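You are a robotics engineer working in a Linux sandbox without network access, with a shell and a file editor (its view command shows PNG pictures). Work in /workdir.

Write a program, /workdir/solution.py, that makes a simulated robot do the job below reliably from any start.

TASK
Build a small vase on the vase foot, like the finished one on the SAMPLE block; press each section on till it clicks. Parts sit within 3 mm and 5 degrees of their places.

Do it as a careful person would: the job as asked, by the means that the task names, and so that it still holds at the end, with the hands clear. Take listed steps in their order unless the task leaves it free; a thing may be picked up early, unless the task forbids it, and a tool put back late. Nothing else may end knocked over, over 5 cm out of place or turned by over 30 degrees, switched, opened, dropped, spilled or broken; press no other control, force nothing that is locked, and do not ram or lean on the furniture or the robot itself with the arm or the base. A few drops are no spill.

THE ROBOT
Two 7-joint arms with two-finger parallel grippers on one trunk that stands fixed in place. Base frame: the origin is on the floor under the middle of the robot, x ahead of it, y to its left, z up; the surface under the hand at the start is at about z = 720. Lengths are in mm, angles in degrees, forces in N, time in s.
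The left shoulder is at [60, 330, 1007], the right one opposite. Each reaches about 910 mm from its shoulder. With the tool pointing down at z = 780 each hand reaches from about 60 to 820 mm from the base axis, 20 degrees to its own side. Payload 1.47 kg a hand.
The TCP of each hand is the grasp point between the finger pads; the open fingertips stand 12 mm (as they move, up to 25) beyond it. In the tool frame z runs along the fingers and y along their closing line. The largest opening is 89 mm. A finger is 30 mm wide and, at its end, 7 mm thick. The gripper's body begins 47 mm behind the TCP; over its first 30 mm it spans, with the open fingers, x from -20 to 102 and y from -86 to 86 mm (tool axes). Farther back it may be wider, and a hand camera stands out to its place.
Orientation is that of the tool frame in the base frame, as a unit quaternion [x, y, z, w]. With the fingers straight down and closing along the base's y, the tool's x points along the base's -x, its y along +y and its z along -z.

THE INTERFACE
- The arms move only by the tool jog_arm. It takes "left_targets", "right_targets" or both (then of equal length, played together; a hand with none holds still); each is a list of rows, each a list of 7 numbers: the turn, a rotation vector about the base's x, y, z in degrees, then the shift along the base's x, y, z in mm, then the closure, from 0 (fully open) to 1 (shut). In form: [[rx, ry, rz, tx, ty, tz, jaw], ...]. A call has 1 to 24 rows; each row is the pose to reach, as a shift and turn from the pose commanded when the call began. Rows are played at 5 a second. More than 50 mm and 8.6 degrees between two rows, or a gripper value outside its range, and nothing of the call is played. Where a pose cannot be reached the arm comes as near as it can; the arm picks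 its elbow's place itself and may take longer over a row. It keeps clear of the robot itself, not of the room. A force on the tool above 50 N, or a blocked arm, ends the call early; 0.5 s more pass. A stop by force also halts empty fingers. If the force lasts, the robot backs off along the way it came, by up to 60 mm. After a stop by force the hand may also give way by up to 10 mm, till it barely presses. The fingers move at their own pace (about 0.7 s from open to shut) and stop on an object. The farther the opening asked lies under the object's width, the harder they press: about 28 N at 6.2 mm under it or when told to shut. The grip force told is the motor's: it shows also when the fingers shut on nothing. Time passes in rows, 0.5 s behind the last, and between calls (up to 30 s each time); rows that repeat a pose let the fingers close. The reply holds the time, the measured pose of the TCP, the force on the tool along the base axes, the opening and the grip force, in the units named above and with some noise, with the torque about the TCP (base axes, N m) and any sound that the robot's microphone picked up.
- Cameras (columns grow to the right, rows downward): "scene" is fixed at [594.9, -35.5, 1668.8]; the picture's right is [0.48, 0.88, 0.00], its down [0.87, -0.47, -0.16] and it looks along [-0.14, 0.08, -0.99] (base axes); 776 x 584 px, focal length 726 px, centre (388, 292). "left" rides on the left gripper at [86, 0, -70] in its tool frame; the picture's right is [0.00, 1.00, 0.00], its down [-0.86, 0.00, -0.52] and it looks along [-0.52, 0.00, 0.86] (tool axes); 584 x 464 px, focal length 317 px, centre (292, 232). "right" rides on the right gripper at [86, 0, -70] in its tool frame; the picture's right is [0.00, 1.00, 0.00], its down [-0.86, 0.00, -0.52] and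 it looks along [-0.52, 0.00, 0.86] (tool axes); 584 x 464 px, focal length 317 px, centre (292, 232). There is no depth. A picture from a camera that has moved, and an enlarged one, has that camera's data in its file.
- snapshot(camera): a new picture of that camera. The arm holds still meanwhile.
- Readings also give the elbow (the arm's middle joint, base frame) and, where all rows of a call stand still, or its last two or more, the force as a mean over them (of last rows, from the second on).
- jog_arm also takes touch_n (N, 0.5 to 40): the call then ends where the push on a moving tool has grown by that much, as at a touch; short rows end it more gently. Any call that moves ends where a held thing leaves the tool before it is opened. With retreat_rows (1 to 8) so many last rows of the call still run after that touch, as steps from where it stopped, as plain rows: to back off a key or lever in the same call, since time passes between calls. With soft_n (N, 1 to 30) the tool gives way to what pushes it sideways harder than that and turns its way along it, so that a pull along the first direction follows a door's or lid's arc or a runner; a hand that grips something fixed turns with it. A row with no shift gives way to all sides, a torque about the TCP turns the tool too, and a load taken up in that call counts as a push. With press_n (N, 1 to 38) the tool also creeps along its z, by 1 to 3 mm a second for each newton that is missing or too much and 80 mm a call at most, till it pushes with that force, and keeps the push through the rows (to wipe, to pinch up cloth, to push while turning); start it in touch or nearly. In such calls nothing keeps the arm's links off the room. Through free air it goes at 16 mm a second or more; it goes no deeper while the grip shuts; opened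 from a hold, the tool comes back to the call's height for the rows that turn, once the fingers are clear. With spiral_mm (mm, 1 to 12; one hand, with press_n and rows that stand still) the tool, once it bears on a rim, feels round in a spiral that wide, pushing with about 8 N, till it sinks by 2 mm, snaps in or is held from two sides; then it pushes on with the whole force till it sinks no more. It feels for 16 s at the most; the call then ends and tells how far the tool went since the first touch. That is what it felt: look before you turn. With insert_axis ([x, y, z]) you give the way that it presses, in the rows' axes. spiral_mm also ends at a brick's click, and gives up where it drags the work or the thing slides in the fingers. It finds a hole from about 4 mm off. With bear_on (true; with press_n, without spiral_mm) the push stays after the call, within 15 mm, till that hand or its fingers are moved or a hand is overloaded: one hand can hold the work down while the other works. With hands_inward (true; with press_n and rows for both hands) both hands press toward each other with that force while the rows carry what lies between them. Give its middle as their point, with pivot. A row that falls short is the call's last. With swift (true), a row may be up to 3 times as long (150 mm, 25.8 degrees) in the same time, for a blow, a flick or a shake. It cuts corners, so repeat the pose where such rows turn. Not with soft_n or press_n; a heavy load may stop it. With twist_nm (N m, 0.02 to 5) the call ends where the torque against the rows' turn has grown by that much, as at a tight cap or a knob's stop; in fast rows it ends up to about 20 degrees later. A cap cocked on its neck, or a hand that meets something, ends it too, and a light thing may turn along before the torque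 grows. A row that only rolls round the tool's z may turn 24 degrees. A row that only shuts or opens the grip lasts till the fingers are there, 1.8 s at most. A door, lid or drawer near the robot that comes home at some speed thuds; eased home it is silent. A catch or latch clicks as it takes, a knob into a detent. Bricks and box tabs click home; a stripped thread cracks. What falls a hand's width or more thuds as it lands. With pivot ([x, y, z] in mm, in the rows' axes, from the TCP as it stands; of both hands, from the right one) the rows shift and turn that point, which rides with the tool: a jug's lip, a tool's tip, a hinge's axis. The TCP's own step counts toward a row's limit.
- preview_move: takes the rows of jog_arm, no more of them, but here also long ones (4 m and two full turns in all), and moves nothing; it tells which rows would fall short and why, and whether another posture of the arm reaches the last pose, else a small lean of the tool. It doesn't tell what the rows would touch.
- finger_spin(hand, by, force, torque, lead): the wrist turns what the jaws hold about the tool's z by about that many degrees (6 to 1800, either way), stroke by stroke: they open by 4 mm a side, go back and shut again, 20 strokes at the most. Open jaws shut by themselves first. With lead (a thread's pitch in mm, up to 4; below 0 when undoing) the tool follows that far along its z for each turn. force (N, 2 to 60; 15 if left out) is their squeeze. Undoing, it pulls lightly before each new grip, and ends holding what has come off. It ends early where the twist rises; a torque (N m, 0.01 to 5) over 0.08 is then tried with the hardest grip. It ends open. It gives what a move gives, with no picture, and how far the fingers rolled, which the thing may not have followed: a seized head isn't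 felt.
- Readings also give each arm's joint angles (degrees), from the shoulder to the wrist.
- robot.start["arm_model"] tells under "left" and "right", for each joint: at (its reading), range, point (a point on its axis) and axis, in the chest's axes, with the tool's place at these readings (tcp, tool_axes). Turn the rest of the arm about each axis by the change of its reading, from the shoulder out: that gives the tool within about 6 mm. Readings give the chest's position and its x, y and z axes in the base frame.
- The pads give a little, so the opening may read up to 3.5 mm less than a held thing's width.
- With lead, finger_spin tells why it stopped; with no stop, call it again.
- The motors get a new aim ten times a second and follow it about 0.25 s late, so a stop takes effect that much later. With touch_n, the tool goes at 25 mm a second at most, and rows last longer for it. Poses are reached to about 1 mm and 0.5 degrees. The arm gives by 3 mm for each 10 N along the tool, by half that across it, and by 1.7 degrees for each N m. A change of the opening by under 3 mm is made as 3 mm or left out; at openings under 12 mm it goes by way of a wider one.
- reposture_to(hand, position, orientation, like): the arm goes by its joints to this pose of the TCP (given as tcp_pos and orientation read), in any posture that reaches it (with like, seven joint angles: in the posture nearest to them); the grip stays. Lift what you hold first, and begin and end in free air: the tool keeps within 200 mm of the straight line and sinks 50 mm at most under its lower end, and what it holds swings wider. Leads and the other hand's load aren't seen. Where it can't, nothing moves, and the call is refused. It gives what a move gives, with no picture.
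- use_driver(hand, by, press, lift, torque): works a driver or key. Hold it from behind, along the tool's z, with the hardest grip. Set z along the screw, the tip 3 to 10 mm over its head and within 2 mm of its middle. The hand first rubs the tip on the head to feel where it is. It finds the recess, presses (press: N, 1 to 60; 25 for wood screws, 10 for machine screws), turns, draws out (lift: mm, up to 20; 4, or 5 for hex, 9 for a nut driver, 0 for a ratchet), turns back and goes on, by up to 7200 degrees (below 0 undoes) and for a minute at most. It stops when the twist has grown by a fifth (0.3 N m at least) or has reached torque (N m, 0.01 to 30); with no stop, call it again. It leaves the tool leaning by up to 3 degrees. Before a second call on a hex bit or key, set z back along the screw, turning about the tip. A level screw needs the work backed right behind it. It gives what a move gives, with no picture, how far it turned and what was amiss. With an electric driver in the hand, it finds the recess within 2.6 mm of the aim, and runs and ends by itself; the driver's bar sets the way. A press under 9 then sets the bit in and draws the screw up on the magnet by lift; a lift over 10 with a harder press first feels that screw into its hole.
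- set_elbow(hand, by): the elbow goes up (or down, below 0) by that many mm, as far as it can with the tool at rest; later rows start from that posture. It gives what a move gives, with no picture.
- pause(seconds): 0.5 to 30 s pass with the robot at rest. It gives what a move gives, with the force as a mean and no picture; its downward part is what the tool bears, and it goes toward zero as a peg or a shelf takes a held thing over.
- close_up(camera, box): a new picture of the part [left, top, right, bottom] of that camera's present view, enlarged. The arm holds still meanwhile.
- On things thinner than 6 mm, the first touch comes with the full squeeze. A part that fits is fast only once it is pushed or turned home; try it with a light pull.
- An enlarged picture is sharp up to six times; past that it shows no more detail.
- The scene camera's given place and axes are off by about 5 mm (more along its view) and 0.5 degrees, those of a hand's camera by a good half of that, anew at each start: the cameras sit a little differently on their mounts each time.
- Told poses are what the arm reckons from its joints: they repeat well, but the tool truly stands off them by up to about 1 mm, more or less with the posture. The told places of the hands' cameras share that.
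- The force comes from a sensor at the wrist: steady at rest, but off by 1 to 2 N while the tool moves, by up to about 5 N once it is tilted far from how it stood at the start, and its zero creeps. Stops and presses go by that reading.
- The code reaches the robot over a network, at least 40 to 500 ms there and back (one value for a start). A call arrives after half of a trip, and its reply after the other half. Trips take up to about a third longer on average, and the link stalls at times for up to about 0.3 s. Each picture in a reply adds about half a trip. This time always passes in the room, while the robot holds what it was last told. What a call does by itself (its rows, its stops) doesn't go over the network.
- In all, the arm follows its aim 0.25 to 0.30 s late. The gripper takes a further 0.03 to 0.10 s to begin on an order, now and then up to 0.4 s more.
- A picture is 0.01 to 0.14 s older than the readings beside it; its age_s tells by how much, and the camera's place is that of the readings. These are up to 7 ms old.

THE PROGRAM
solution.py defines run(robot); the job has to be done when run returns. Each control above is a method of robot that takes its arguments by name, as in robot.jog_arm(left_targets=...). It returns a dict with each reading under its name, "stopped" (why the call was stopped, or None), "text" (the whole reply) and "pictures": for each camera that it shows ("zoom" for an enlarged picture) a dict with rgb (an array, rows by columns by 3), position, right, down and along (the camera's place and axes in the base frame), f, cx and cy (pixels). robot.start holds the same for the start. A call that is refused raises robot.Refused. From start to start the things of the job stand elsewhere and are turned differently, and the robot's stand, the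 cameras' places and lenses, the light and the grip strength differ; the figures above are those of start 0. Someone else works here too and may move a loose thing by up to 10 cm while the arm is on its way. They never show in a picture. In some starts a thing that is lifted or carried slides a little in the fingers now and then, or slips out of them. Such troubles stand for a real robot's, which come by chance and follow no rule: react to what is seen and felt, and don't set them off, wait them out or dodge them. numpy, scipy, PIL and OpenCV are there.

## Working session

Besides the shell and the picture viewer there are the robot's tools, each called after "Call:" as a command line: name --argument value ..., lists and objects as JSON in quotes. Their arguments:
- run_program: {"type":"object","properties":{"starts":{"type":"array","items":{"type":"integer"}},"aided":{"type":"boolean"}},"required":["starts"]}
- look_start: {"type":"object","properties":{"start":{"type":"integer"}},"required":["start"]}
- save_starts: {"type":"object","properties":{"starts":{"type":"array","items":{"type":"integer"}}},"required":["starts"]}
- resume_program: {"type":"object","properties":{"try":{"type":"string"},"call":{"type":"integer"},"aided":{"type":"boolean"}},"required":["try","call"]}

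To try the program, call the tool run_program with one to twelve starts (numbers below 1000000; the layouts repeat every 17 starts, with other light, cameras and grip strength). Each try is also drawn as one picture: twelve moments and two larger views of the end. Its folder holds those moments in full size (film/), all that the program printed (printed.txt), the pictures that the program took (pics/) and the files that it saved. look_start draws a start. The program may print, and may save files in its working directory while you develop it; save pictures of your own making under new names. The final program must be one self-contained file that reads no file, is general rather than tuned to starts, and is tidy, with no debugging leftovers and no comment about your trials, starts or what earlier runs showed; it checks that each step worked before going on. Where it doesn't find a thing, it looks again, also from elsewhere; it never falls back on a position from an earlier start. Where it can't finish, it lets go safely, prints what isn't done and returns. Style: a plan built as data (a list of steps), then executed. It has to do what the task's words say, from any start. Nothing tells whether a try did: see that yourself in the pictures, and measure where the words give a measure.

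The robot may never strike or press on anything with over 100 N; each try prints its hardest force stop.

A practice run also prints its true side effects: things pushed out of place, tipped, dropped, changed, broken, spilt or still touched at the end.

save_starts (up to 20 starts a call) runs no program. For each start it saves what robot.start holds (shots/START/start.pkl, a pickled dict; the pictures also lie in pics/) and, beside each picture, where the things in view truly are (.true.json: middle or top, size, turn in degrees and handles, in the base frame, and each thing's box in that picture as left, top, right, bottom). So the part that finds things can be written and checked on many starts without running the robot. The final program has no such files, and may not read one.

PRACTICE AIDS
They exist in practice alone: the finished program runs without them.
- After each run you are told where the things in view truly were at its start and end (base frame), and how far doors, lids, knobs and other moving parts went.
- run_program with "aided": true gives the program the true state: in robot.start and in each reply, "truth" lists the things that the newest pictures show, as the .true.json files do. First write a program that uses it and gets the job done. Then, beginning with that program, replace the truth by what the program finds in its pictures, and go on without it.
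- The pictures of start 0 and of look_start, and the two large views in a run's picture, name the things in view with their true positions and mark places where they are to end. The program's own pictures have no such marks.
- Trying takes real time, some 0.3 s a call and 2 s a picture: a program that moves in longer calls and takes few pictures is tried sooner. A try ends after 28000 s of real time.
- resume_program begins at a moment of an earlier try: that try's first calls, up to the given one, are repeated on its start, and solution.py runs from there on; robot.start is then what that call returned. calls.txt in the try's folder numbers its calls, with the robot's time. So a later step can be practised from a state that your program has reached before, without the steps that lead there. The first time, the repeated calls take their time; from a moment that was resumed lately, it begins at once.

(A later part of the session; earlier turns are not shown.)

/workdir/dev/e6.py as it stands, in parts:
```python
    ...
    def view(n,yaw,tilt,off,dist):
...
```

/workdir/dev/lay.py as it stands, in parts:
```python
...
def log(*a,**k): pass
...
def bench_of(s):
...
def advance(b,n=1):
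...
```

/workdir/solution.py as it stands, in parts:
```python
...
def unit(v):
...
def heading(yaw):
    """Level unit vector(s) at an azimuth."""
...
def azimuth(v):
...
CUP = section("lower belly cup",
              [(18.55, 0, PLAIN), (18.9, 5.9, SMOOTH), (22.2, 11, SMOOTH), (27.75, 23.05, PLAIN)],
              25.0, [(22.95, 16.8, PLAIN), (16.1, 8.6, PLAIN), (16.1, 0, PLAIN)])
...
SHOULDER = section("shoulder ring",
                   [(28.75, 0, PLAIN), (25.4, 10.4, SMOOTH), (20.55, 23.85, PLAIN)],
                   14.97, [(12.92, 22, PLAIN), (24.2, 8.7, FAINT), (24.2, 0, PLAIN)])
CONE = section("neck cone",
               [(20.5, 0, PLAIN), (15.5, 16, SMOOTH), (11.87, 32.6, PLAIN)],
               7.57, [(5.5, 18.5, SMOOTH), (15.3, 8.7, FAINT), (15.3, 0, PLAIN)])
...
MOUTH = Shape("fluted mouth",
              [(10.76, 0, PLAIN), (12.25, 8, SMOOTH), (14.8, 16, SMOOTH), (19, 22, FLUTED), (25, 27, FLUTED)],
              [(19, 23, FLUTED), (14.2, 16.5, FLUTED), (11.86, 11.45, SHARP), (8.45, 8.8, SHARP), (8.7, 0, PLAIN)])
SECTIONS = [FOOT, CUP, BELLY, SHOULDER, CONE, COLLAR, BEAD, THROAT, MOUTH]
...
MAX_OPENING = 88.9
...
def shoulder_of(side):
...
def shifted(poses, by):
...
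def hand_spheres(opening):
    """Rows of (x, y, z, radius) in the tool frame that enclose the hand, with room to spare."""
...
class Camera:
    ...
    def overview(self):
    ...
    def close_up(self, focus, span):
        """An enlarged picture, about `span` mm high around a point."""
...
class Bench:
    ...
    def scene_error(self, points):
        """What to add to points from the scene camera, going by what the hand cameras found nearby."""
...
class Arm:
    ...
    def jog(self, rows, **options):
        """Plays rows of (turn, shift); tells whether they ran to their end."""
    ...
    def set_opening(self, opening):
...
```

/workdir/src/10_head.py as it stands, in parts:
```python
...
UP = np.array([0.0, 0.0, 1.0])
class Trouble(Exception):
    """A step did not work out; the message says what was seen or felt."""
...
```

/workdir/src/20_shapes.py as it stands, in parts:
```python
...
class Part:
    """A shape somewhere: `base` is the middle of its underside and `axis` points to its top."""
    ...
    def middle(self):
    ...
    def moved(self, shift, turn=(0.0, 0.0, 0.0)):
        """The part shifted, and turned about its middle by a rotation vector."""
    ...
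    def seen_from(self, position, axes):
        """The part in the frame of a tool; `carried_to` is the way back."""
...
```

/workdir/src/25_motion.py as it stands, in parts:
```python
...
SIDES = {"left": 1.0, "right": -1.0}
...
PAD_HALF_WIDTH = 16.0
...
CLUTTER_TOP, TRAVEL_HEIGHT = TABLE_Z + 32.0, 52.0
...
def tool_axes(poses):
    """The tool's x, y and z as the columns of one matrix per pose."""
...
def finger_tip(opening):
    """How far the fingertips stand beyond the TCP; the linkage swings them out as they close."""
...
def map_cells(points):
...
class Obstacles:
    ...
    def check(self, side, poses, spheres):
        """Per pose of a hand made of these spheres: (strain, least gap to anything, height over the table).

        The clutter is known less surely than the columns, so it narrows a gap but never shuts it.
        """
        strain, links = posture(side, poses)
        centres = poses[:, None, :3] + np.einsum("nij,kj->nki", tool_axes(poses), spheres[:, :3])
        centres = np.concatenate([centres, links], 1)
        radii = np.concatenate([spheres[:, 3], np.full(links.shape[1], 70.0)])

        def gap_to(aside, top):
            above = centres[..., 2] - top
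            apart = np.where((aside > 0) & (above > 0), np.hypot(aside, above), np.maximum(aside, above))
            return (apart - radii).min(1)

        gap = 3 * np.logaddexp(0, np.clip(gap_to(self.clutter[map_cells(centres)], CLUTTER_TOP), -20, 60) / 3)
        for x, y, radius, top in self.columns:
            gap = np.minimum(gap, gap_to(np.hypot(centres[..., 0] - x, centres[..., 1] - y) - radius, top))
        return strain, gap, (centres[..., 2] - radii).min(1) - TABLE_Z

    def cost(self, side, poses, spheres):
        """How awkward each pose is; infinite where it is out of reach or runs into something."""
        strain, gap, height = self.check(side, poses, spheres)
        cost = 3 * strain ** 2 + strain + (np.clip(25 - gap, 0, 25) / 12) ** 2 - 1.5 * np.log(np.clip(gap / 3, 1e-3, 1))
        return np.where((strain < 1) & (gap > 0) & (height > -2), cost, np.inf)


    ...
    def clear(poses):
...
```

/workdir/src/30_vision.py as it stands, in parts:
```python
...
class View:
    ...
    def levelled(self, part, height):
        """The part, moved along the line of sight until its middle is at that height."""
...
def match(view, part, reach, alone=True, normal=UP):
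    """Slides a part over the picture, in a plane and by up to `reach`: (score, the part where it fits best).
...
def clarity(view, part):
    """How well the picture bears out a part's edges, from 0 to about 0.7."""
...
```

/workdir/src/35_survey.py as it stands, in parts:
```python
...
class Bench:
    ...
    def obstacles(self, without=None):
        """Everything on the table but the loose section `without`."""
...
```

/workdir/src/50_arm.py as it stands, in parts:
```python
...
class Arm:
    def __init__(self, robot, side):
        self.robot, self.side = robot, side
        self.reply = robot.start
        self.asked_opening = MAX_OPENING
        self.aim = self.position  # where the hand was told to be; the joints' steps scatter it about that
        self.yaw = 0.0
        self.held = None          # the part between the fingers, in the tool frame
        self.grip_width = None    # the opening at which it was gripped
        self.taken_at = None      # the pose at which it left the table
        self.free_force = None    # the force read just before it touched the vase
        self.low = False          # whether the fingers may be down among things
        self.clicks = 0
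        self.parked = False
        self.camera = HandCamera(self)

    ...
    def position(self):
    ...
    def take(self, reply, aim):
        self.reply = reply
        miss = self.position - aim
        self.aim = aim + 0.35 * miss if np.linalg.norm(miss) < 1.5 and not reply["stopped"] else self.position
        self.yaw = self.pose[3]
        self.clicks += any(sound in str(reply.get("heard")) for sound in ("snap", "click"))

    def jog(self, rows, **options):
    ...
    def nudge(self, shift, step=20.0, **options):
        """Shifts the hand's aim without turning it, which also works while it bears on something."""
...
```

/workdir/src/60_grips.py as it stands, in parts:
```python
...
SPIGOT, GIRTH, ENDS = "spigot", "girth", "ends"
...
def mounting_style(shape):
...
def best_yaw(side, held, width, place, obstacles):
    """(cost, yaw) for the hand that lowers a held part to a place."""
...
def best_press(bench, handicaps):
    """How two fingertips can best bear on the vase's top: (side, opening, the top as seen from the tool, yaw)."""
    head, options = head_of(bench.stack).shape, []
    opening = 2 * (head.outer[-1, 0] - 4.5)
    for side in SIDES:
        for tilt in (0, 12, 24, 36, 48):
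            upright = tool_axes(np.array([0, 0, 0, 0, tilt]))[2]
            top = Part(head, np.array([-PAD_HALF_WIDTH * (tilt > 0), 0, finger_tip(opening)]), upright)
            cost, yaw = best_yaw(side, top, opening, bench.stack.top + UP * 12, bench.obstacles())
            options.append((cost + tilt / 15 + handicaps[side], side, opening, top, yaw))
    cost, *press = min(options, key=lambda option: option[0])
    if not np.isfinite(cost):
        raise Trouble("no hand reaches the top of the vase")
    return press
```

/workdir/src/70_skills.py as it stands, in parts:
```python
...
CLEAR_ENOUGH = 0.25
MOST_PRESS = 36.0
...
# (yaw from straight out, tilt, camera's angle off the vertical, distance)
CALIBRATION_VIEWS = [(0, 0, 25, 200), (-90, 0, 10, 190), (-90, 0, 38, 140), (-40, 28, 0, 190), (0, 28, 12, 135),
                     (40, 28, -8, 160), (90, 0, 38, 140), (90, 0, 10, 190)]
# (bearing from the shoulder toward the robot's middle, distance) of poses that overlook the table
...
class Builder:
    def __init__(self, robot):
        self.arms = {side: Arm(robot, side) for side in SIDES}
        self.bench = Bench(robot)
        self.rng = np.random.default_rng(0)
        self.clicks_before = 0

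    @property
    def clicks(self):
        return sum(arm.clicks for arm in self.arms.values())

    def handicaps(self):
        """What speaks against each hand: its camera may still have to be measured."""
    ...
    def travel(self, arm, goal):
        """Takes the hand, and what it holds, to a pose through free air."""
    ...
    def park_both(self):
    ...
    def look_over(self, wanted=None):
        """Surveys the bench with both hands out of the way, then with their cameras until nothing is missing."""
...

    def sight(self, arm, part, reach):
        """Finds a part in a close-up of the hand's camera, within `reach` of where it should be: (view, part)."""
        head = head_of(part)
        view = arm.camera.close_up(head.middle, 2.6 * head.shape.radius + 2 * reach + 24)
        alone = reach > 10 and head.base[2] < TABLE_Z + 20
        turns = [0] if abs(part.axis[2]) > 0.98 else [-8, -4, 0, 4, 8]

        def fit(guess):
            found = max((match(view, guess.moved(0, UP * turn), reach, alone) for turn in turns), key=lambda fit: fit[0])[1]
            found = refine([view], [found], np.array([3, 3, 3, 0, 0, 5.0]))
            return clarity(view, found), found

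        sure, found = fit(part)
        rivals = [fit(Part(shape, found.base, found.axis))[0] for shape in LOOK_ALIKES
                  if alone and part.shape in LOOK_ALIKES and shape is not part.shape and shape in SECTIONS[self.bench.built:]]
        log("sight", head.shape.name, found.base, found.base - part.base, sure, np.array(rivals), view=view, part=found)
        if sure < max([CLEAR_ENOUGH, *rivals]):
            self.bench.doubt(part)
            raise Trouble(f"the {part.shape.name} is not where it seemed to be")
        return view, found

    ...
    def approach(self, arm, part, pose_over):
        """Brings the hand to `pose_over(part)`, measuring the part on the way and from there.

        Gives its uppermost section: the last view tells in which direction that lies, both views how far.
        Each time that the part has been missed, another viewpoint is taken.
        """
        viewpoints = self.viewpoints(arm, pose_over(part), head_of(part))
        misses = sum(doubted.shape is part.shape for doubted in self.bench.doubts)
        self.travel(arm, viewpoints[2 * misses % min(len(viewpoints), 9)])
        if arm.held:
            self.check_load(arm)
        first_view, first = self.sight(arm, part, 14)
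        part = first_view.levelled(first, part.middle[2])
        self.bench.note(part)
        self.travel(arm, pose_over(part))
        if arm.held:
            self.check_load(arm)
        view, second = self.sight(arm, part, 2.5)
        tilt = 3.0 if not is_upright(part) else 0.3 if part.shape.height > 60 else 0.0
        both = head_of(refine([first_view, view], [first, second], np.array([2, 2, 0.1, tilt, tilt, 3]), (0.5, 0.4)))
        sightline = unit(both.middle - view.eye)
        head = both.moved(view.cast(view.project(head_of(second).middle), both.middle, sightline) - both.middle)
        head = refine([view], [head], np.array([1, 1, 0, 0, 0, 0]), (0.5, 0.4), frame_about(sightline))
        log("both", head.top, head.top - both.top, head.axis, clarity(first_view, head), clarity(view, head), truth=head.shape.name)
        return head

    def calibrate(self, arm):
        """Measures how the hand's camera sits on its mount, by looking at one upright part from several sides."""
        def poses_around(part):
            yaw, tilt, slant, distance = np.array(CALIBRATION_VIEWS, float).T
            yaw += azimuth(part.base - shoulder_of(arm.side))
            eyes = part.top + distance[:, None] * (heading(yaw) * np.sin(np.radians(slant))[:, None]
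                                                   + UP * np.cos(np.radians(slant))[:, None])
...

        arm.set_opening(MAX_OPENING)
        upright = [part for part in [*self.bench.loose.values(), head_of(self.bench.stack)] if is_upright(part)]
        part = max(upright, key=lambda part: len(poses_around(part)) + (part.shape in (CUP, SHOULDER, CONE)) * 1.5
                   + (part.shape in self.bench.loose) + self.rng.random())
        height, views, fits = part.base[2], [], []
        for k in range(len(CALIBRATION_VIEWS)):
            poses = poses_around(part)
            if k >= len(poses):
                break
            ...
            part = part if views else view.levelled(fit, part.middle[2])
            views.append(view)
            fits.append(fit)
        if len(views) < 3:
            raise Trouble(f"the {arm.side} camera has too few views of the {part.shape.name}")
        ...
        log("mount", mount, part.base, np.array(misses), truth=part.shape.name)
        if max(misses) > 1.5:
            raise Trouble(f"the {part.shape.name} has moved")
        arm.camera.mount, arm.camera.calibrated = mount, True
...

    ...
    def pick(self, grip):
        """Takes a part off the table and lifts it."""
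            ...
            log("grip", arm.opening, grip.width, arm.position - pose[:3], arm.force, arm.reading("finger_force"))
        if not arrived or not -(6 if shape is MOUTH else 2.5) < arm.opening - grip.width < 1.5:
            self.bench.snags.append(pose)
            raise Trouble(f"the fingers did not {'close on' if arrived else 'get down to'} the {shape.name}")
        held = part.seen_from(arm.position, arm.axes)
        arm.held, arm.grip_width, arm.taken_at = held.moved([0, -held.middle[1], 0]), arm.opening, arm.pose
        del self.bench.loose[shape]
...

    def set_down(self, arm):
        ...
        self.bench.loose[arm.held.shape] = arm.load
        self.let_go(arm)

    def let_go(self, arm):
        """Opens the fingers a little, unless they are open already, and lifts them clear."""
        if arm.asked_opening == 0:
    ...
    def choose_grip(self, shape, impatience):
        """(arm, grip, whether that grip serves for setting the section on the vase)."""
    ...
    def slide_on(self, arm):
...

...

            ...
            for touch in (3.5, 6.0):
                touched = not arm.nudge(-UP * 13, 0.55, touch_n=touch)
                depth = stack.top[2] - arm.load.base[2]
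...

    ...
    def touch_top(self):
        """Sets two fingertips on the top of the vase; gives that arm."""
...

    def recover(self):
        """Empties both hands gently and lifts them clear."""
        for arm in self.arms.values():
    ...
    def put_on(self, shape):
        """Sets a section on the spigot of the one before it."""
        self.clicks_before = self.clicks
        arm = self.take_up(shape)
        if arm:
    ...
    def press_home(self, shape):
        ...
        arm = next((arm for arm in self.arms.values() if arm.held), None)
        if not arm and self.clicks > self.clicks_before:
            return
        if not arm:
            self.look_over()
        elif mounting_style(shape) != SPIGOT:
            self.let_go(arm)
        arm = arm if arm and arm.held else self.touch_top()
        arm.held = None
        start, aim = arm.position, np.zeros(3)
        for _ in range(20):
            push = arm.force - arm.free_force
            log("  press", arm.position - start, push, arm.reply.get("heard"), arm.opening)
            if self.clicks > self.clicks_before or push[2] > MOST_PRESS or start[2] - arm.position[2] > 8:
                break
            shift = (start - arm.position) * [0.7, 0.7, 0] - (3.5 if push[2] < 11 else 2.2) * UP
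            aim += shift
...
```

```bash
cd /workdir; python3 - <<'E'
def sub(p, pairs):
    s=open(p).read()
    for a,b in pairs:
        assert s.count(a)==1,(p,a,s.count(a))
        s=s.replace(a,b)
    open(p,'w').write(s)
sub('src/25_motion.py',[('''        """How awkward each pose is; infinite where it is out of reach or runs into something."""
        strain, gap, height = self.check(side, poses, spheres)
        cost = 3 * strain ** 2 + strain + (np.clip(25 - gap, 0, 25) / 12) ** 2 - 1.5 * np.log(np.clip(gap / 3, 1e-3, 1))
        return np.where((strain < 1) & (gap > 0) & (height > -2), cost, np.inf)
''','''        """How awkward each pose is; infinite where it is out of reach or uses up all the room to spare."""
        strain, gap, height = self.check(side, poses, spheres)
        cost = 3 * strain ** 2 + strain + (np.clip(25 - gap, 0, 25) / 12) ** 2 + np.interp(gap, [-4.5, 0, 3], [20, 5, 0])
        return np.where((strain < 1) & (gap > -4.5) & (height > -2), cost, np.inf)
'''),
('''        The clutter is known less surely than the columns, so it narrows a gap but never shuts it.
''','''        The clutter is known less surely than the columns, so it narrows a gap but never quite shuts it.
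'''),
("gap = 3 * np.logaddexp(0, np.clip(gap_to(self.clutter[map_cells(centres)], CLUTTER_TOP), -20, 60) / 3)",
 "gap = 5 * np.logaddexp(0, np.clip(gap_to(self.clutter[map_cells(centres)], CLUTTER_TOP), -20, 60) / 5) - 3")])
sub('src/60_grips.py',[('''    """How two fingertips can best bear on the vase's top: (side, opening, the top as seen from the tool, yaw)."""
''','''    """How two fingers can best bear on the vase's top: (side, opening, the top as seen from the tool, yaw).

    They bear most steadily when flat, with their ends or their sides.
    """
'''),
('''        for tilt in (0, 12, 24, 36, 48):
            upright = tool_axes(np.array([0, 0, 0, 0, tilt]))[2]
            top = Part(head, np.array([-PAD_HALF_WIDTH * (tilt > 0), 0, finger_tip(opening)]), upright)
            cost, yaw = best_yaw(side, top, opening, bench.stack.top + UP * 12, bench.obstacles())
            options.append((cost + tilt / 15 + handicaps[side], side, opening, top, yaw))
''','''        for tilt in (0, 12, 30, 50, 75, 90):
            contact = np.array([-PAD_HALF_WIDTH * (tilt > 0), 0, finger_tip(opening) - 17 * (tilt == 90)])
            top = Part(head, contact, tool_axes(np.array([0, 0, 0, 0, tilt]))[2])
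            cost, yaw = best_yaw(side, top, opening, bench.stack.top + UP * 12, bench.obstacles())
            options.append((cost + 8 * (tilt % 90 > 0) + tilt / 90 + handicaps[side], side, opening, top, yaw))
''')])
sub('src/50_arm.py',[('''        self.clicks += any(sound in str(reply.get("heard")) for sound in ("snap", "click"))
''','''        self.clicks += str(reply.get("heard")).count("snap")
        self.pops += str(reply.get("heard")).count("pop")
'''),('''        self.clicks = 0
''','''        self.clicks = self.pops = 0    # joints heard to close and to spring open
''')])
sub('src/70_skills.py',[
('''        self.clicks_before = 0

    @property
    def clicks(self):
        return sum(arm.clicks for arm in self.arms.values())
''','''
    def heard(self):
        """(clicks, pops) of joints since the last section went home."""
        return np.sum([(arm.clicks, arm.pops) for arm in self.arms.values()], 0)
'''),
('''    def sight(self, arm, part, reach):
''','''    def sight(self, arm, part, reach, least=CLEAR_ENOUGH):
'''),
('''        def fit(guess):
            found = max((match(view, guess.moved(0, UP * turn), reach, alone) for turn in turns), key=lambda fit: fit[0])[1]
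''','''        rises = [0] if arm.camera.calibrated else range(-9, 10, 3)

        def fit(guess):
            guesses = [view.levelled(guess, guess.middle[2] + rise).moved(0, UP * turn) for rise in rises for turn in turns]
            found = max((match(view, guess, reach, alone) for guess in guesses), key=lambda fit: fit[0])[1]
'''),
('''[-8, -4, 0, 4, 8]

        rises''','''[-8, -4, 0, 4, 8]
        rises'''),
("if sure < max([CLEAR_ENOUGH, *rivals]):","if sure < max([least, *rivals]):"),
("view, second = self.sight(arm, part, 2.5)","view, second = self.sight(arm, part, 2.5, 0.6 * CLEAR_ENOUGH)"),
('''            views.append(view)
            fits.append(fit)
''','''            if clarity(view, fit) > 1.5 * CLEAR_ENOUGH:
                views.append(view)
                fits.append(fit)
'''),
("        if max(misses) > 1.5:\n            raise Trouble(f\"the {part.shape.name} has moved\")","        if max(misses) > 1.1:\n            raise Trouble(f\"the views of the {part.shape.name} do not agree\")"),
('''        if not arrived or not -(6 if shape is MOUTH else 2.5) < arm.opening - grip.width < 1.5:
''','''        if not arrived or not grip.width - (2.5 if grip.style == SPIGOT else 6) < arm.opening < grip.span + 1.5:
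'''),
("held = part.seen_from(arm.position, arm.axes)\n        arm.held, arm.grip","held = part.moved(0, UP * grip.skew).seen_from(arm.position, arm.axes)\n        arm.held, arm.grip"),
("touched = not arm.nudge(-UP * 13, 0.55, touch_n=touch)","touched = not arm.nudge(-UP * 15, 0.6, touch_n=touch)"),
('''        self.clicks_before = self.clicks
''',''),
('''        if not arm and self.clicks > self.clicks_before:
            return
        if not arm:
            self.look_over()
        elif mounting_style(shape) != SPIGOT:
            self.let_go(arm)
        arm = arm if arm and arm.held else self.touch_top()
        arm.held = None
        start, aim = arm.position, np.zeros(3)
        for _ in range(20):
            push = arm.force - arm.free_force
            log("  press", arm.position - start, push, arm.reply.get("heard"), arm.opening)
            if self.clicks > self.clicks_before or push[2] > MOST_PRESS or start[2] - arm.position[2] > 8:
                break
''','''        if arm and mounting_style(shape) == SPIGOT:
            self.press(arm)
        elif arm:
            self.let_go(arm)
            self.press(self.touch_top())
        elif np.subtract(*self.heard()) < 1:
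            self.look_over()
            self.press(self.touch_top())
        if np.subtract(*self.heard()) < 1:
            raise Trouble(f"the {shape.name} did not click")
        for arm in self.arms.values():
            arm.clicks = arm.pops = 0

@@PRESS
        arm.held = None
        start, aim = arm.position, np.zeros(3)
        for _ in range(24):
            push, (clicks, pops) = arm.force - arm.free_force, self.heard()
            log("  press", arm.position - start, push, arm.reply.get("heard"), arm.opening)
            if clicks > pops or push[2] > MOST_PRESS or start[2] - arm.position[2] > 8:
                break
'''),
('''        self.let_go(arm)
        if self.clicks == self.clicks_before:
            raise Trouble(f"the {shape.name} did not click")
''','''        if clicks and push[2] > MOST_PRESS:
            arm.pops -= pops
        self.let_go(arm)
@@END'''),
])
p='src/70_skills.py'; s=open(p).read()
a=s.index('\n@@PRESS\n'); b=s.index('@@END')
body=s[a+9:b]; s=s[:a]+s[b+5:]
s=s.replace('''    def recover(self):''','''    def press(self, arm):
        """Bears down, step by step, until the joint clicks; then eases off and lifts the hand clear.

        A joint that has clicked and popped, and then takes the full force in silence, is shut again.
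        """
'''+body+'''
    def recover(self):''')
open(p,'w').write(s)
E
cat > /tmp/c.py <<'E'
exec(open('dev/lay.py').read())
for s in range(17):
    b=bench_of(s); advance(b,8); out=[]
    for side in SIDES:
        sd,op,top,yaw=best_press(b,{k:100*(k!=side) for k in SIDES}); out.append((sd,round(np.degrees(np.arctan2(top.axis[0],-top.axis[2]))),round(yaw)))
    print(s,b.stack.base[:2],out)
E
python3 /tmp/c.py
```

```text
0 [553. -65.] [('left', 0, -39), ('right', 0, 28)]
1 [412.  36.] [('left', 0, -40), ('right', 0, 46)]
2 [485. -61.] [('left', 0, -43), ('right', 0, 32)]
3 [335. 202.] [('left', 0, -25), ('right', 0, 63)]
4 [757. -33.] [('left', 90, -73), ('right', 90, -37)]
5 [524. -66.] [('left', 0, -40), ('right', 0, 30)]
6 [353. -83.] [('left', 0, -55), ('right', 0, 40)]
7 [568. -88.] [('left', 0, -39), ('right', 0, 25)]
8 [550.  45.] [('left', 0, -30), ('right', 0, 37)]
9 [ 560. -169.] [('left', 90, -105), ('right', 0, 18)]
10 [528. -54.] [('left', 0, -39), ('right', 0, 31)]
11 [ 463. -189.] [('left', 0, -52), ('right', 0, 19)]
12 [377. 345.] [('left', 0, 3), ('right', 90, 125)]
13 [ 591. -148.] [('left', 90, 18), ('right', 0, 19)]
14 [608.  76.] [('left', 0, -25), ('right', 90, -38)]
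15 [ 585. -121.] [('left', 90, -116), ('right', 0, 22)]
16 [ 688. -162.] [('left', 90, 7), ('right', 0, 15)]
```

```bash
cd /workdir; python3 - <<'E'
p='src/70_skills.py'; s=open(p).read()
a=s.index("    def calibrate(self, arm):"); b=s.index("        arm.set_opening(MAX_OPENING)\n        upright")
s=s[:a]+'''    def poses_around(self, arm, point):
        """Poses in easy reach from which the open hand's camera sees a point from different sides."""
        yaw, tilt, slant, distance = np.array(ROUND_VIEWS, float).T
        yaw += azimuth(point - shoulder_of(arm.side))
        eyes = point + distance[:, None] * (heading(yaw) * np.sin(np.radians(slant))[:, None]
                                            + UP * np.cos(np.radians(slant))[:, None])
        poses = np.column_stack([eyes, yaw, tilt])
        poses = shifted(poses, -tool_axes(poses) @ arm.camera.place)
        strain, gap, height = self.bench.obstacles().check(arm.side, poses, hand_spheres(MAX_OPENING))
        return poses[(strain < 0.85) & (gap > 8) & (height > 35)]

    def calibrate(self, arm):
        """Measures how the hand's camera sits on its mount, by looking at one upright part from several sides."""
'''+s[b:]
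s=s.replace("len(poses_around(part)) + (part.shape in (CUP, SHOULDER, CONE)) * 1.5\n                   + (part.shape in self.bench.loose) + self.rng.random())","len(self.poses_around(arm, part.top)) + self.rng.random()\n                   + 1.5 * (part.shape in (CUP, SHOULDER, CONE)) + (part.shape in self.bench.loose))")
s=s.replace("poses = poses_around(part)","poses = self.poses_around(arm, part.top)").replace("CALIBRATION_VIEWS","ROUND_VIEWS")
s=s.replace('''[(0, 0, 25, 200), (-90, 0, 10, 190), (-90, 0, 38, 140), (-40, 28, 0, 190), (0, 28, 12, 135),
                     (40''','''[(0, 0, 25, 200), (-90, 0, 10, 190), (-90, 0, 38, 140), (-40, 28, 0, 190), (0, 28, 12, 135),
               (40''')
open(p,'w').write(s)
E
cat > dev/x6.py <<'E'

def _pack(v):
    return dict(rgb=v.rgb.astype(np.uint8), f=v.f, centre=v.centre, eye=v.eye, axes=v.axes, scale=v.scale,
                fingers=vars(v.screens[0]) if v.screens else None)
def _run(robot):
    b = Builder(robot); rng = np.random.default_rng(int(abs(robot.start['left_tcp_pos'][0] * 1000 + robot.start['pictures']['scene']['position'][0] * 10)))
    bench = b.bench
    b.look_over()
    _pk.dump(_pack(bench.scene.overview()), open('first.pkl', 'wb'))
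    for n, k in enumerate([*(rng.permutation(8) + 1), *(rng.permutation(4) + 5)]):
        shape = SECTIONS[k]
        log('=====', shape.name)
        try:
            b.recover(); b.look_over()
            if shape not in bench.loose: continue
            arm, grip, direct = b.choose_grip(shape, 0)
            if not arm.camera.calibrated:
                b.calibrate(arm); b.look_over(); arm, grip, direct = b.choose_grip(shape, 0)
                if not arm.camera.calibrated: b.calibrate(arm)
            before = _pack(bench.scene.overview()) if arm.parked else None
            b.pick(grip)
            targets = [p.middle for p in bench.loose.values()] + [bench.stack.base] * 2
            for _ in range(30):
                t = targets[rng.integers(len(targets))]; inward = unit((np.mean(bench.places, 0) - t) * [1, 1, 0] + rng.normal(0, 60, 3) * [1, 1, 0])
                goal = arm.pose; goal[:2] = (t + inward * rng.choice([22, 50, 70, 100]))[:2]; goal[2] += rng.choice([0, 0, 25, 50])
                goal[3] += azimuth(goal[:3] - shoulder_of(arm.side)) - azimuth(arm.position - shoulder_of(arm.side))
                st, gap, _h = bench.obstacles().check(arm.side, np.array([goal, shifted(goal, -inward * 30)]), np.vstack([arm.spheres, hand_spheres(arm.opening + 25)]))
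                if st.max() < 0.9 and gap.min() > 8: break
            else:
                goal, inward = arm.pose, 0 * UP
            b.travel(arm, shifted(goal, inward * 15))
            arm.asked_opening = arm.opening + 15
            arm.jog([[0, 0, 0, *(-inward * d)] for d in (20, 40, 45, 45)])
            load = arm.load; arm.held = None; arm.low = False
            b.park_both()
            over = bench.scene.overview(); T = {k: dict(v) for k, v in _T.items()}
            true = np.array(T[shape.name]['centre'])
            log('dropped', shape.name, load.middle, T[shape.name]['centre'], T[shape.name]['tilt'])
            if true[2] < 700: continue
            rec = dict(name=shape.name, truth=T, before=before, over=_pack(over), zoom=_pack(bench.scene.close_up(true - bench.scene_error(true), 120)), load=load.middle,
                       loose={s.name: (p.base, p.axis) for s, p in bench.loose.items()}, stack=bench.stack.base, sample=bench.sample.base, error=bench.scene_error(true), views=[])
            arm = max(b.arms.values(), key=lambda a: len(b.poses_around(a, true + UP * 15)) + 3 * a.camera.calibrated)
            arm.asked_opening = MAX_OPENING
            poses = b.poses_around(arm, true + UP * 15)
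            for pose in poses[::2 if len(poses) > 5 else 1][:4]:
                b.travel(arm, pose); rec['views'].append(_pack(arm.camera.close_up(true, 110)))
            rec['calibrated'] = arm.camera.calibrated
            _pk.dump(rec, open(f'drop{n:02d}.pkl', 'wb'))
        except (Trouble, robot.Refused) as t:
            print('TROUBLE', shape.name, t)
E
cat src/*.py dev/log.py dev/x6.py > solution.py; python3 -c "import solution"
```

```text
(no output)
```

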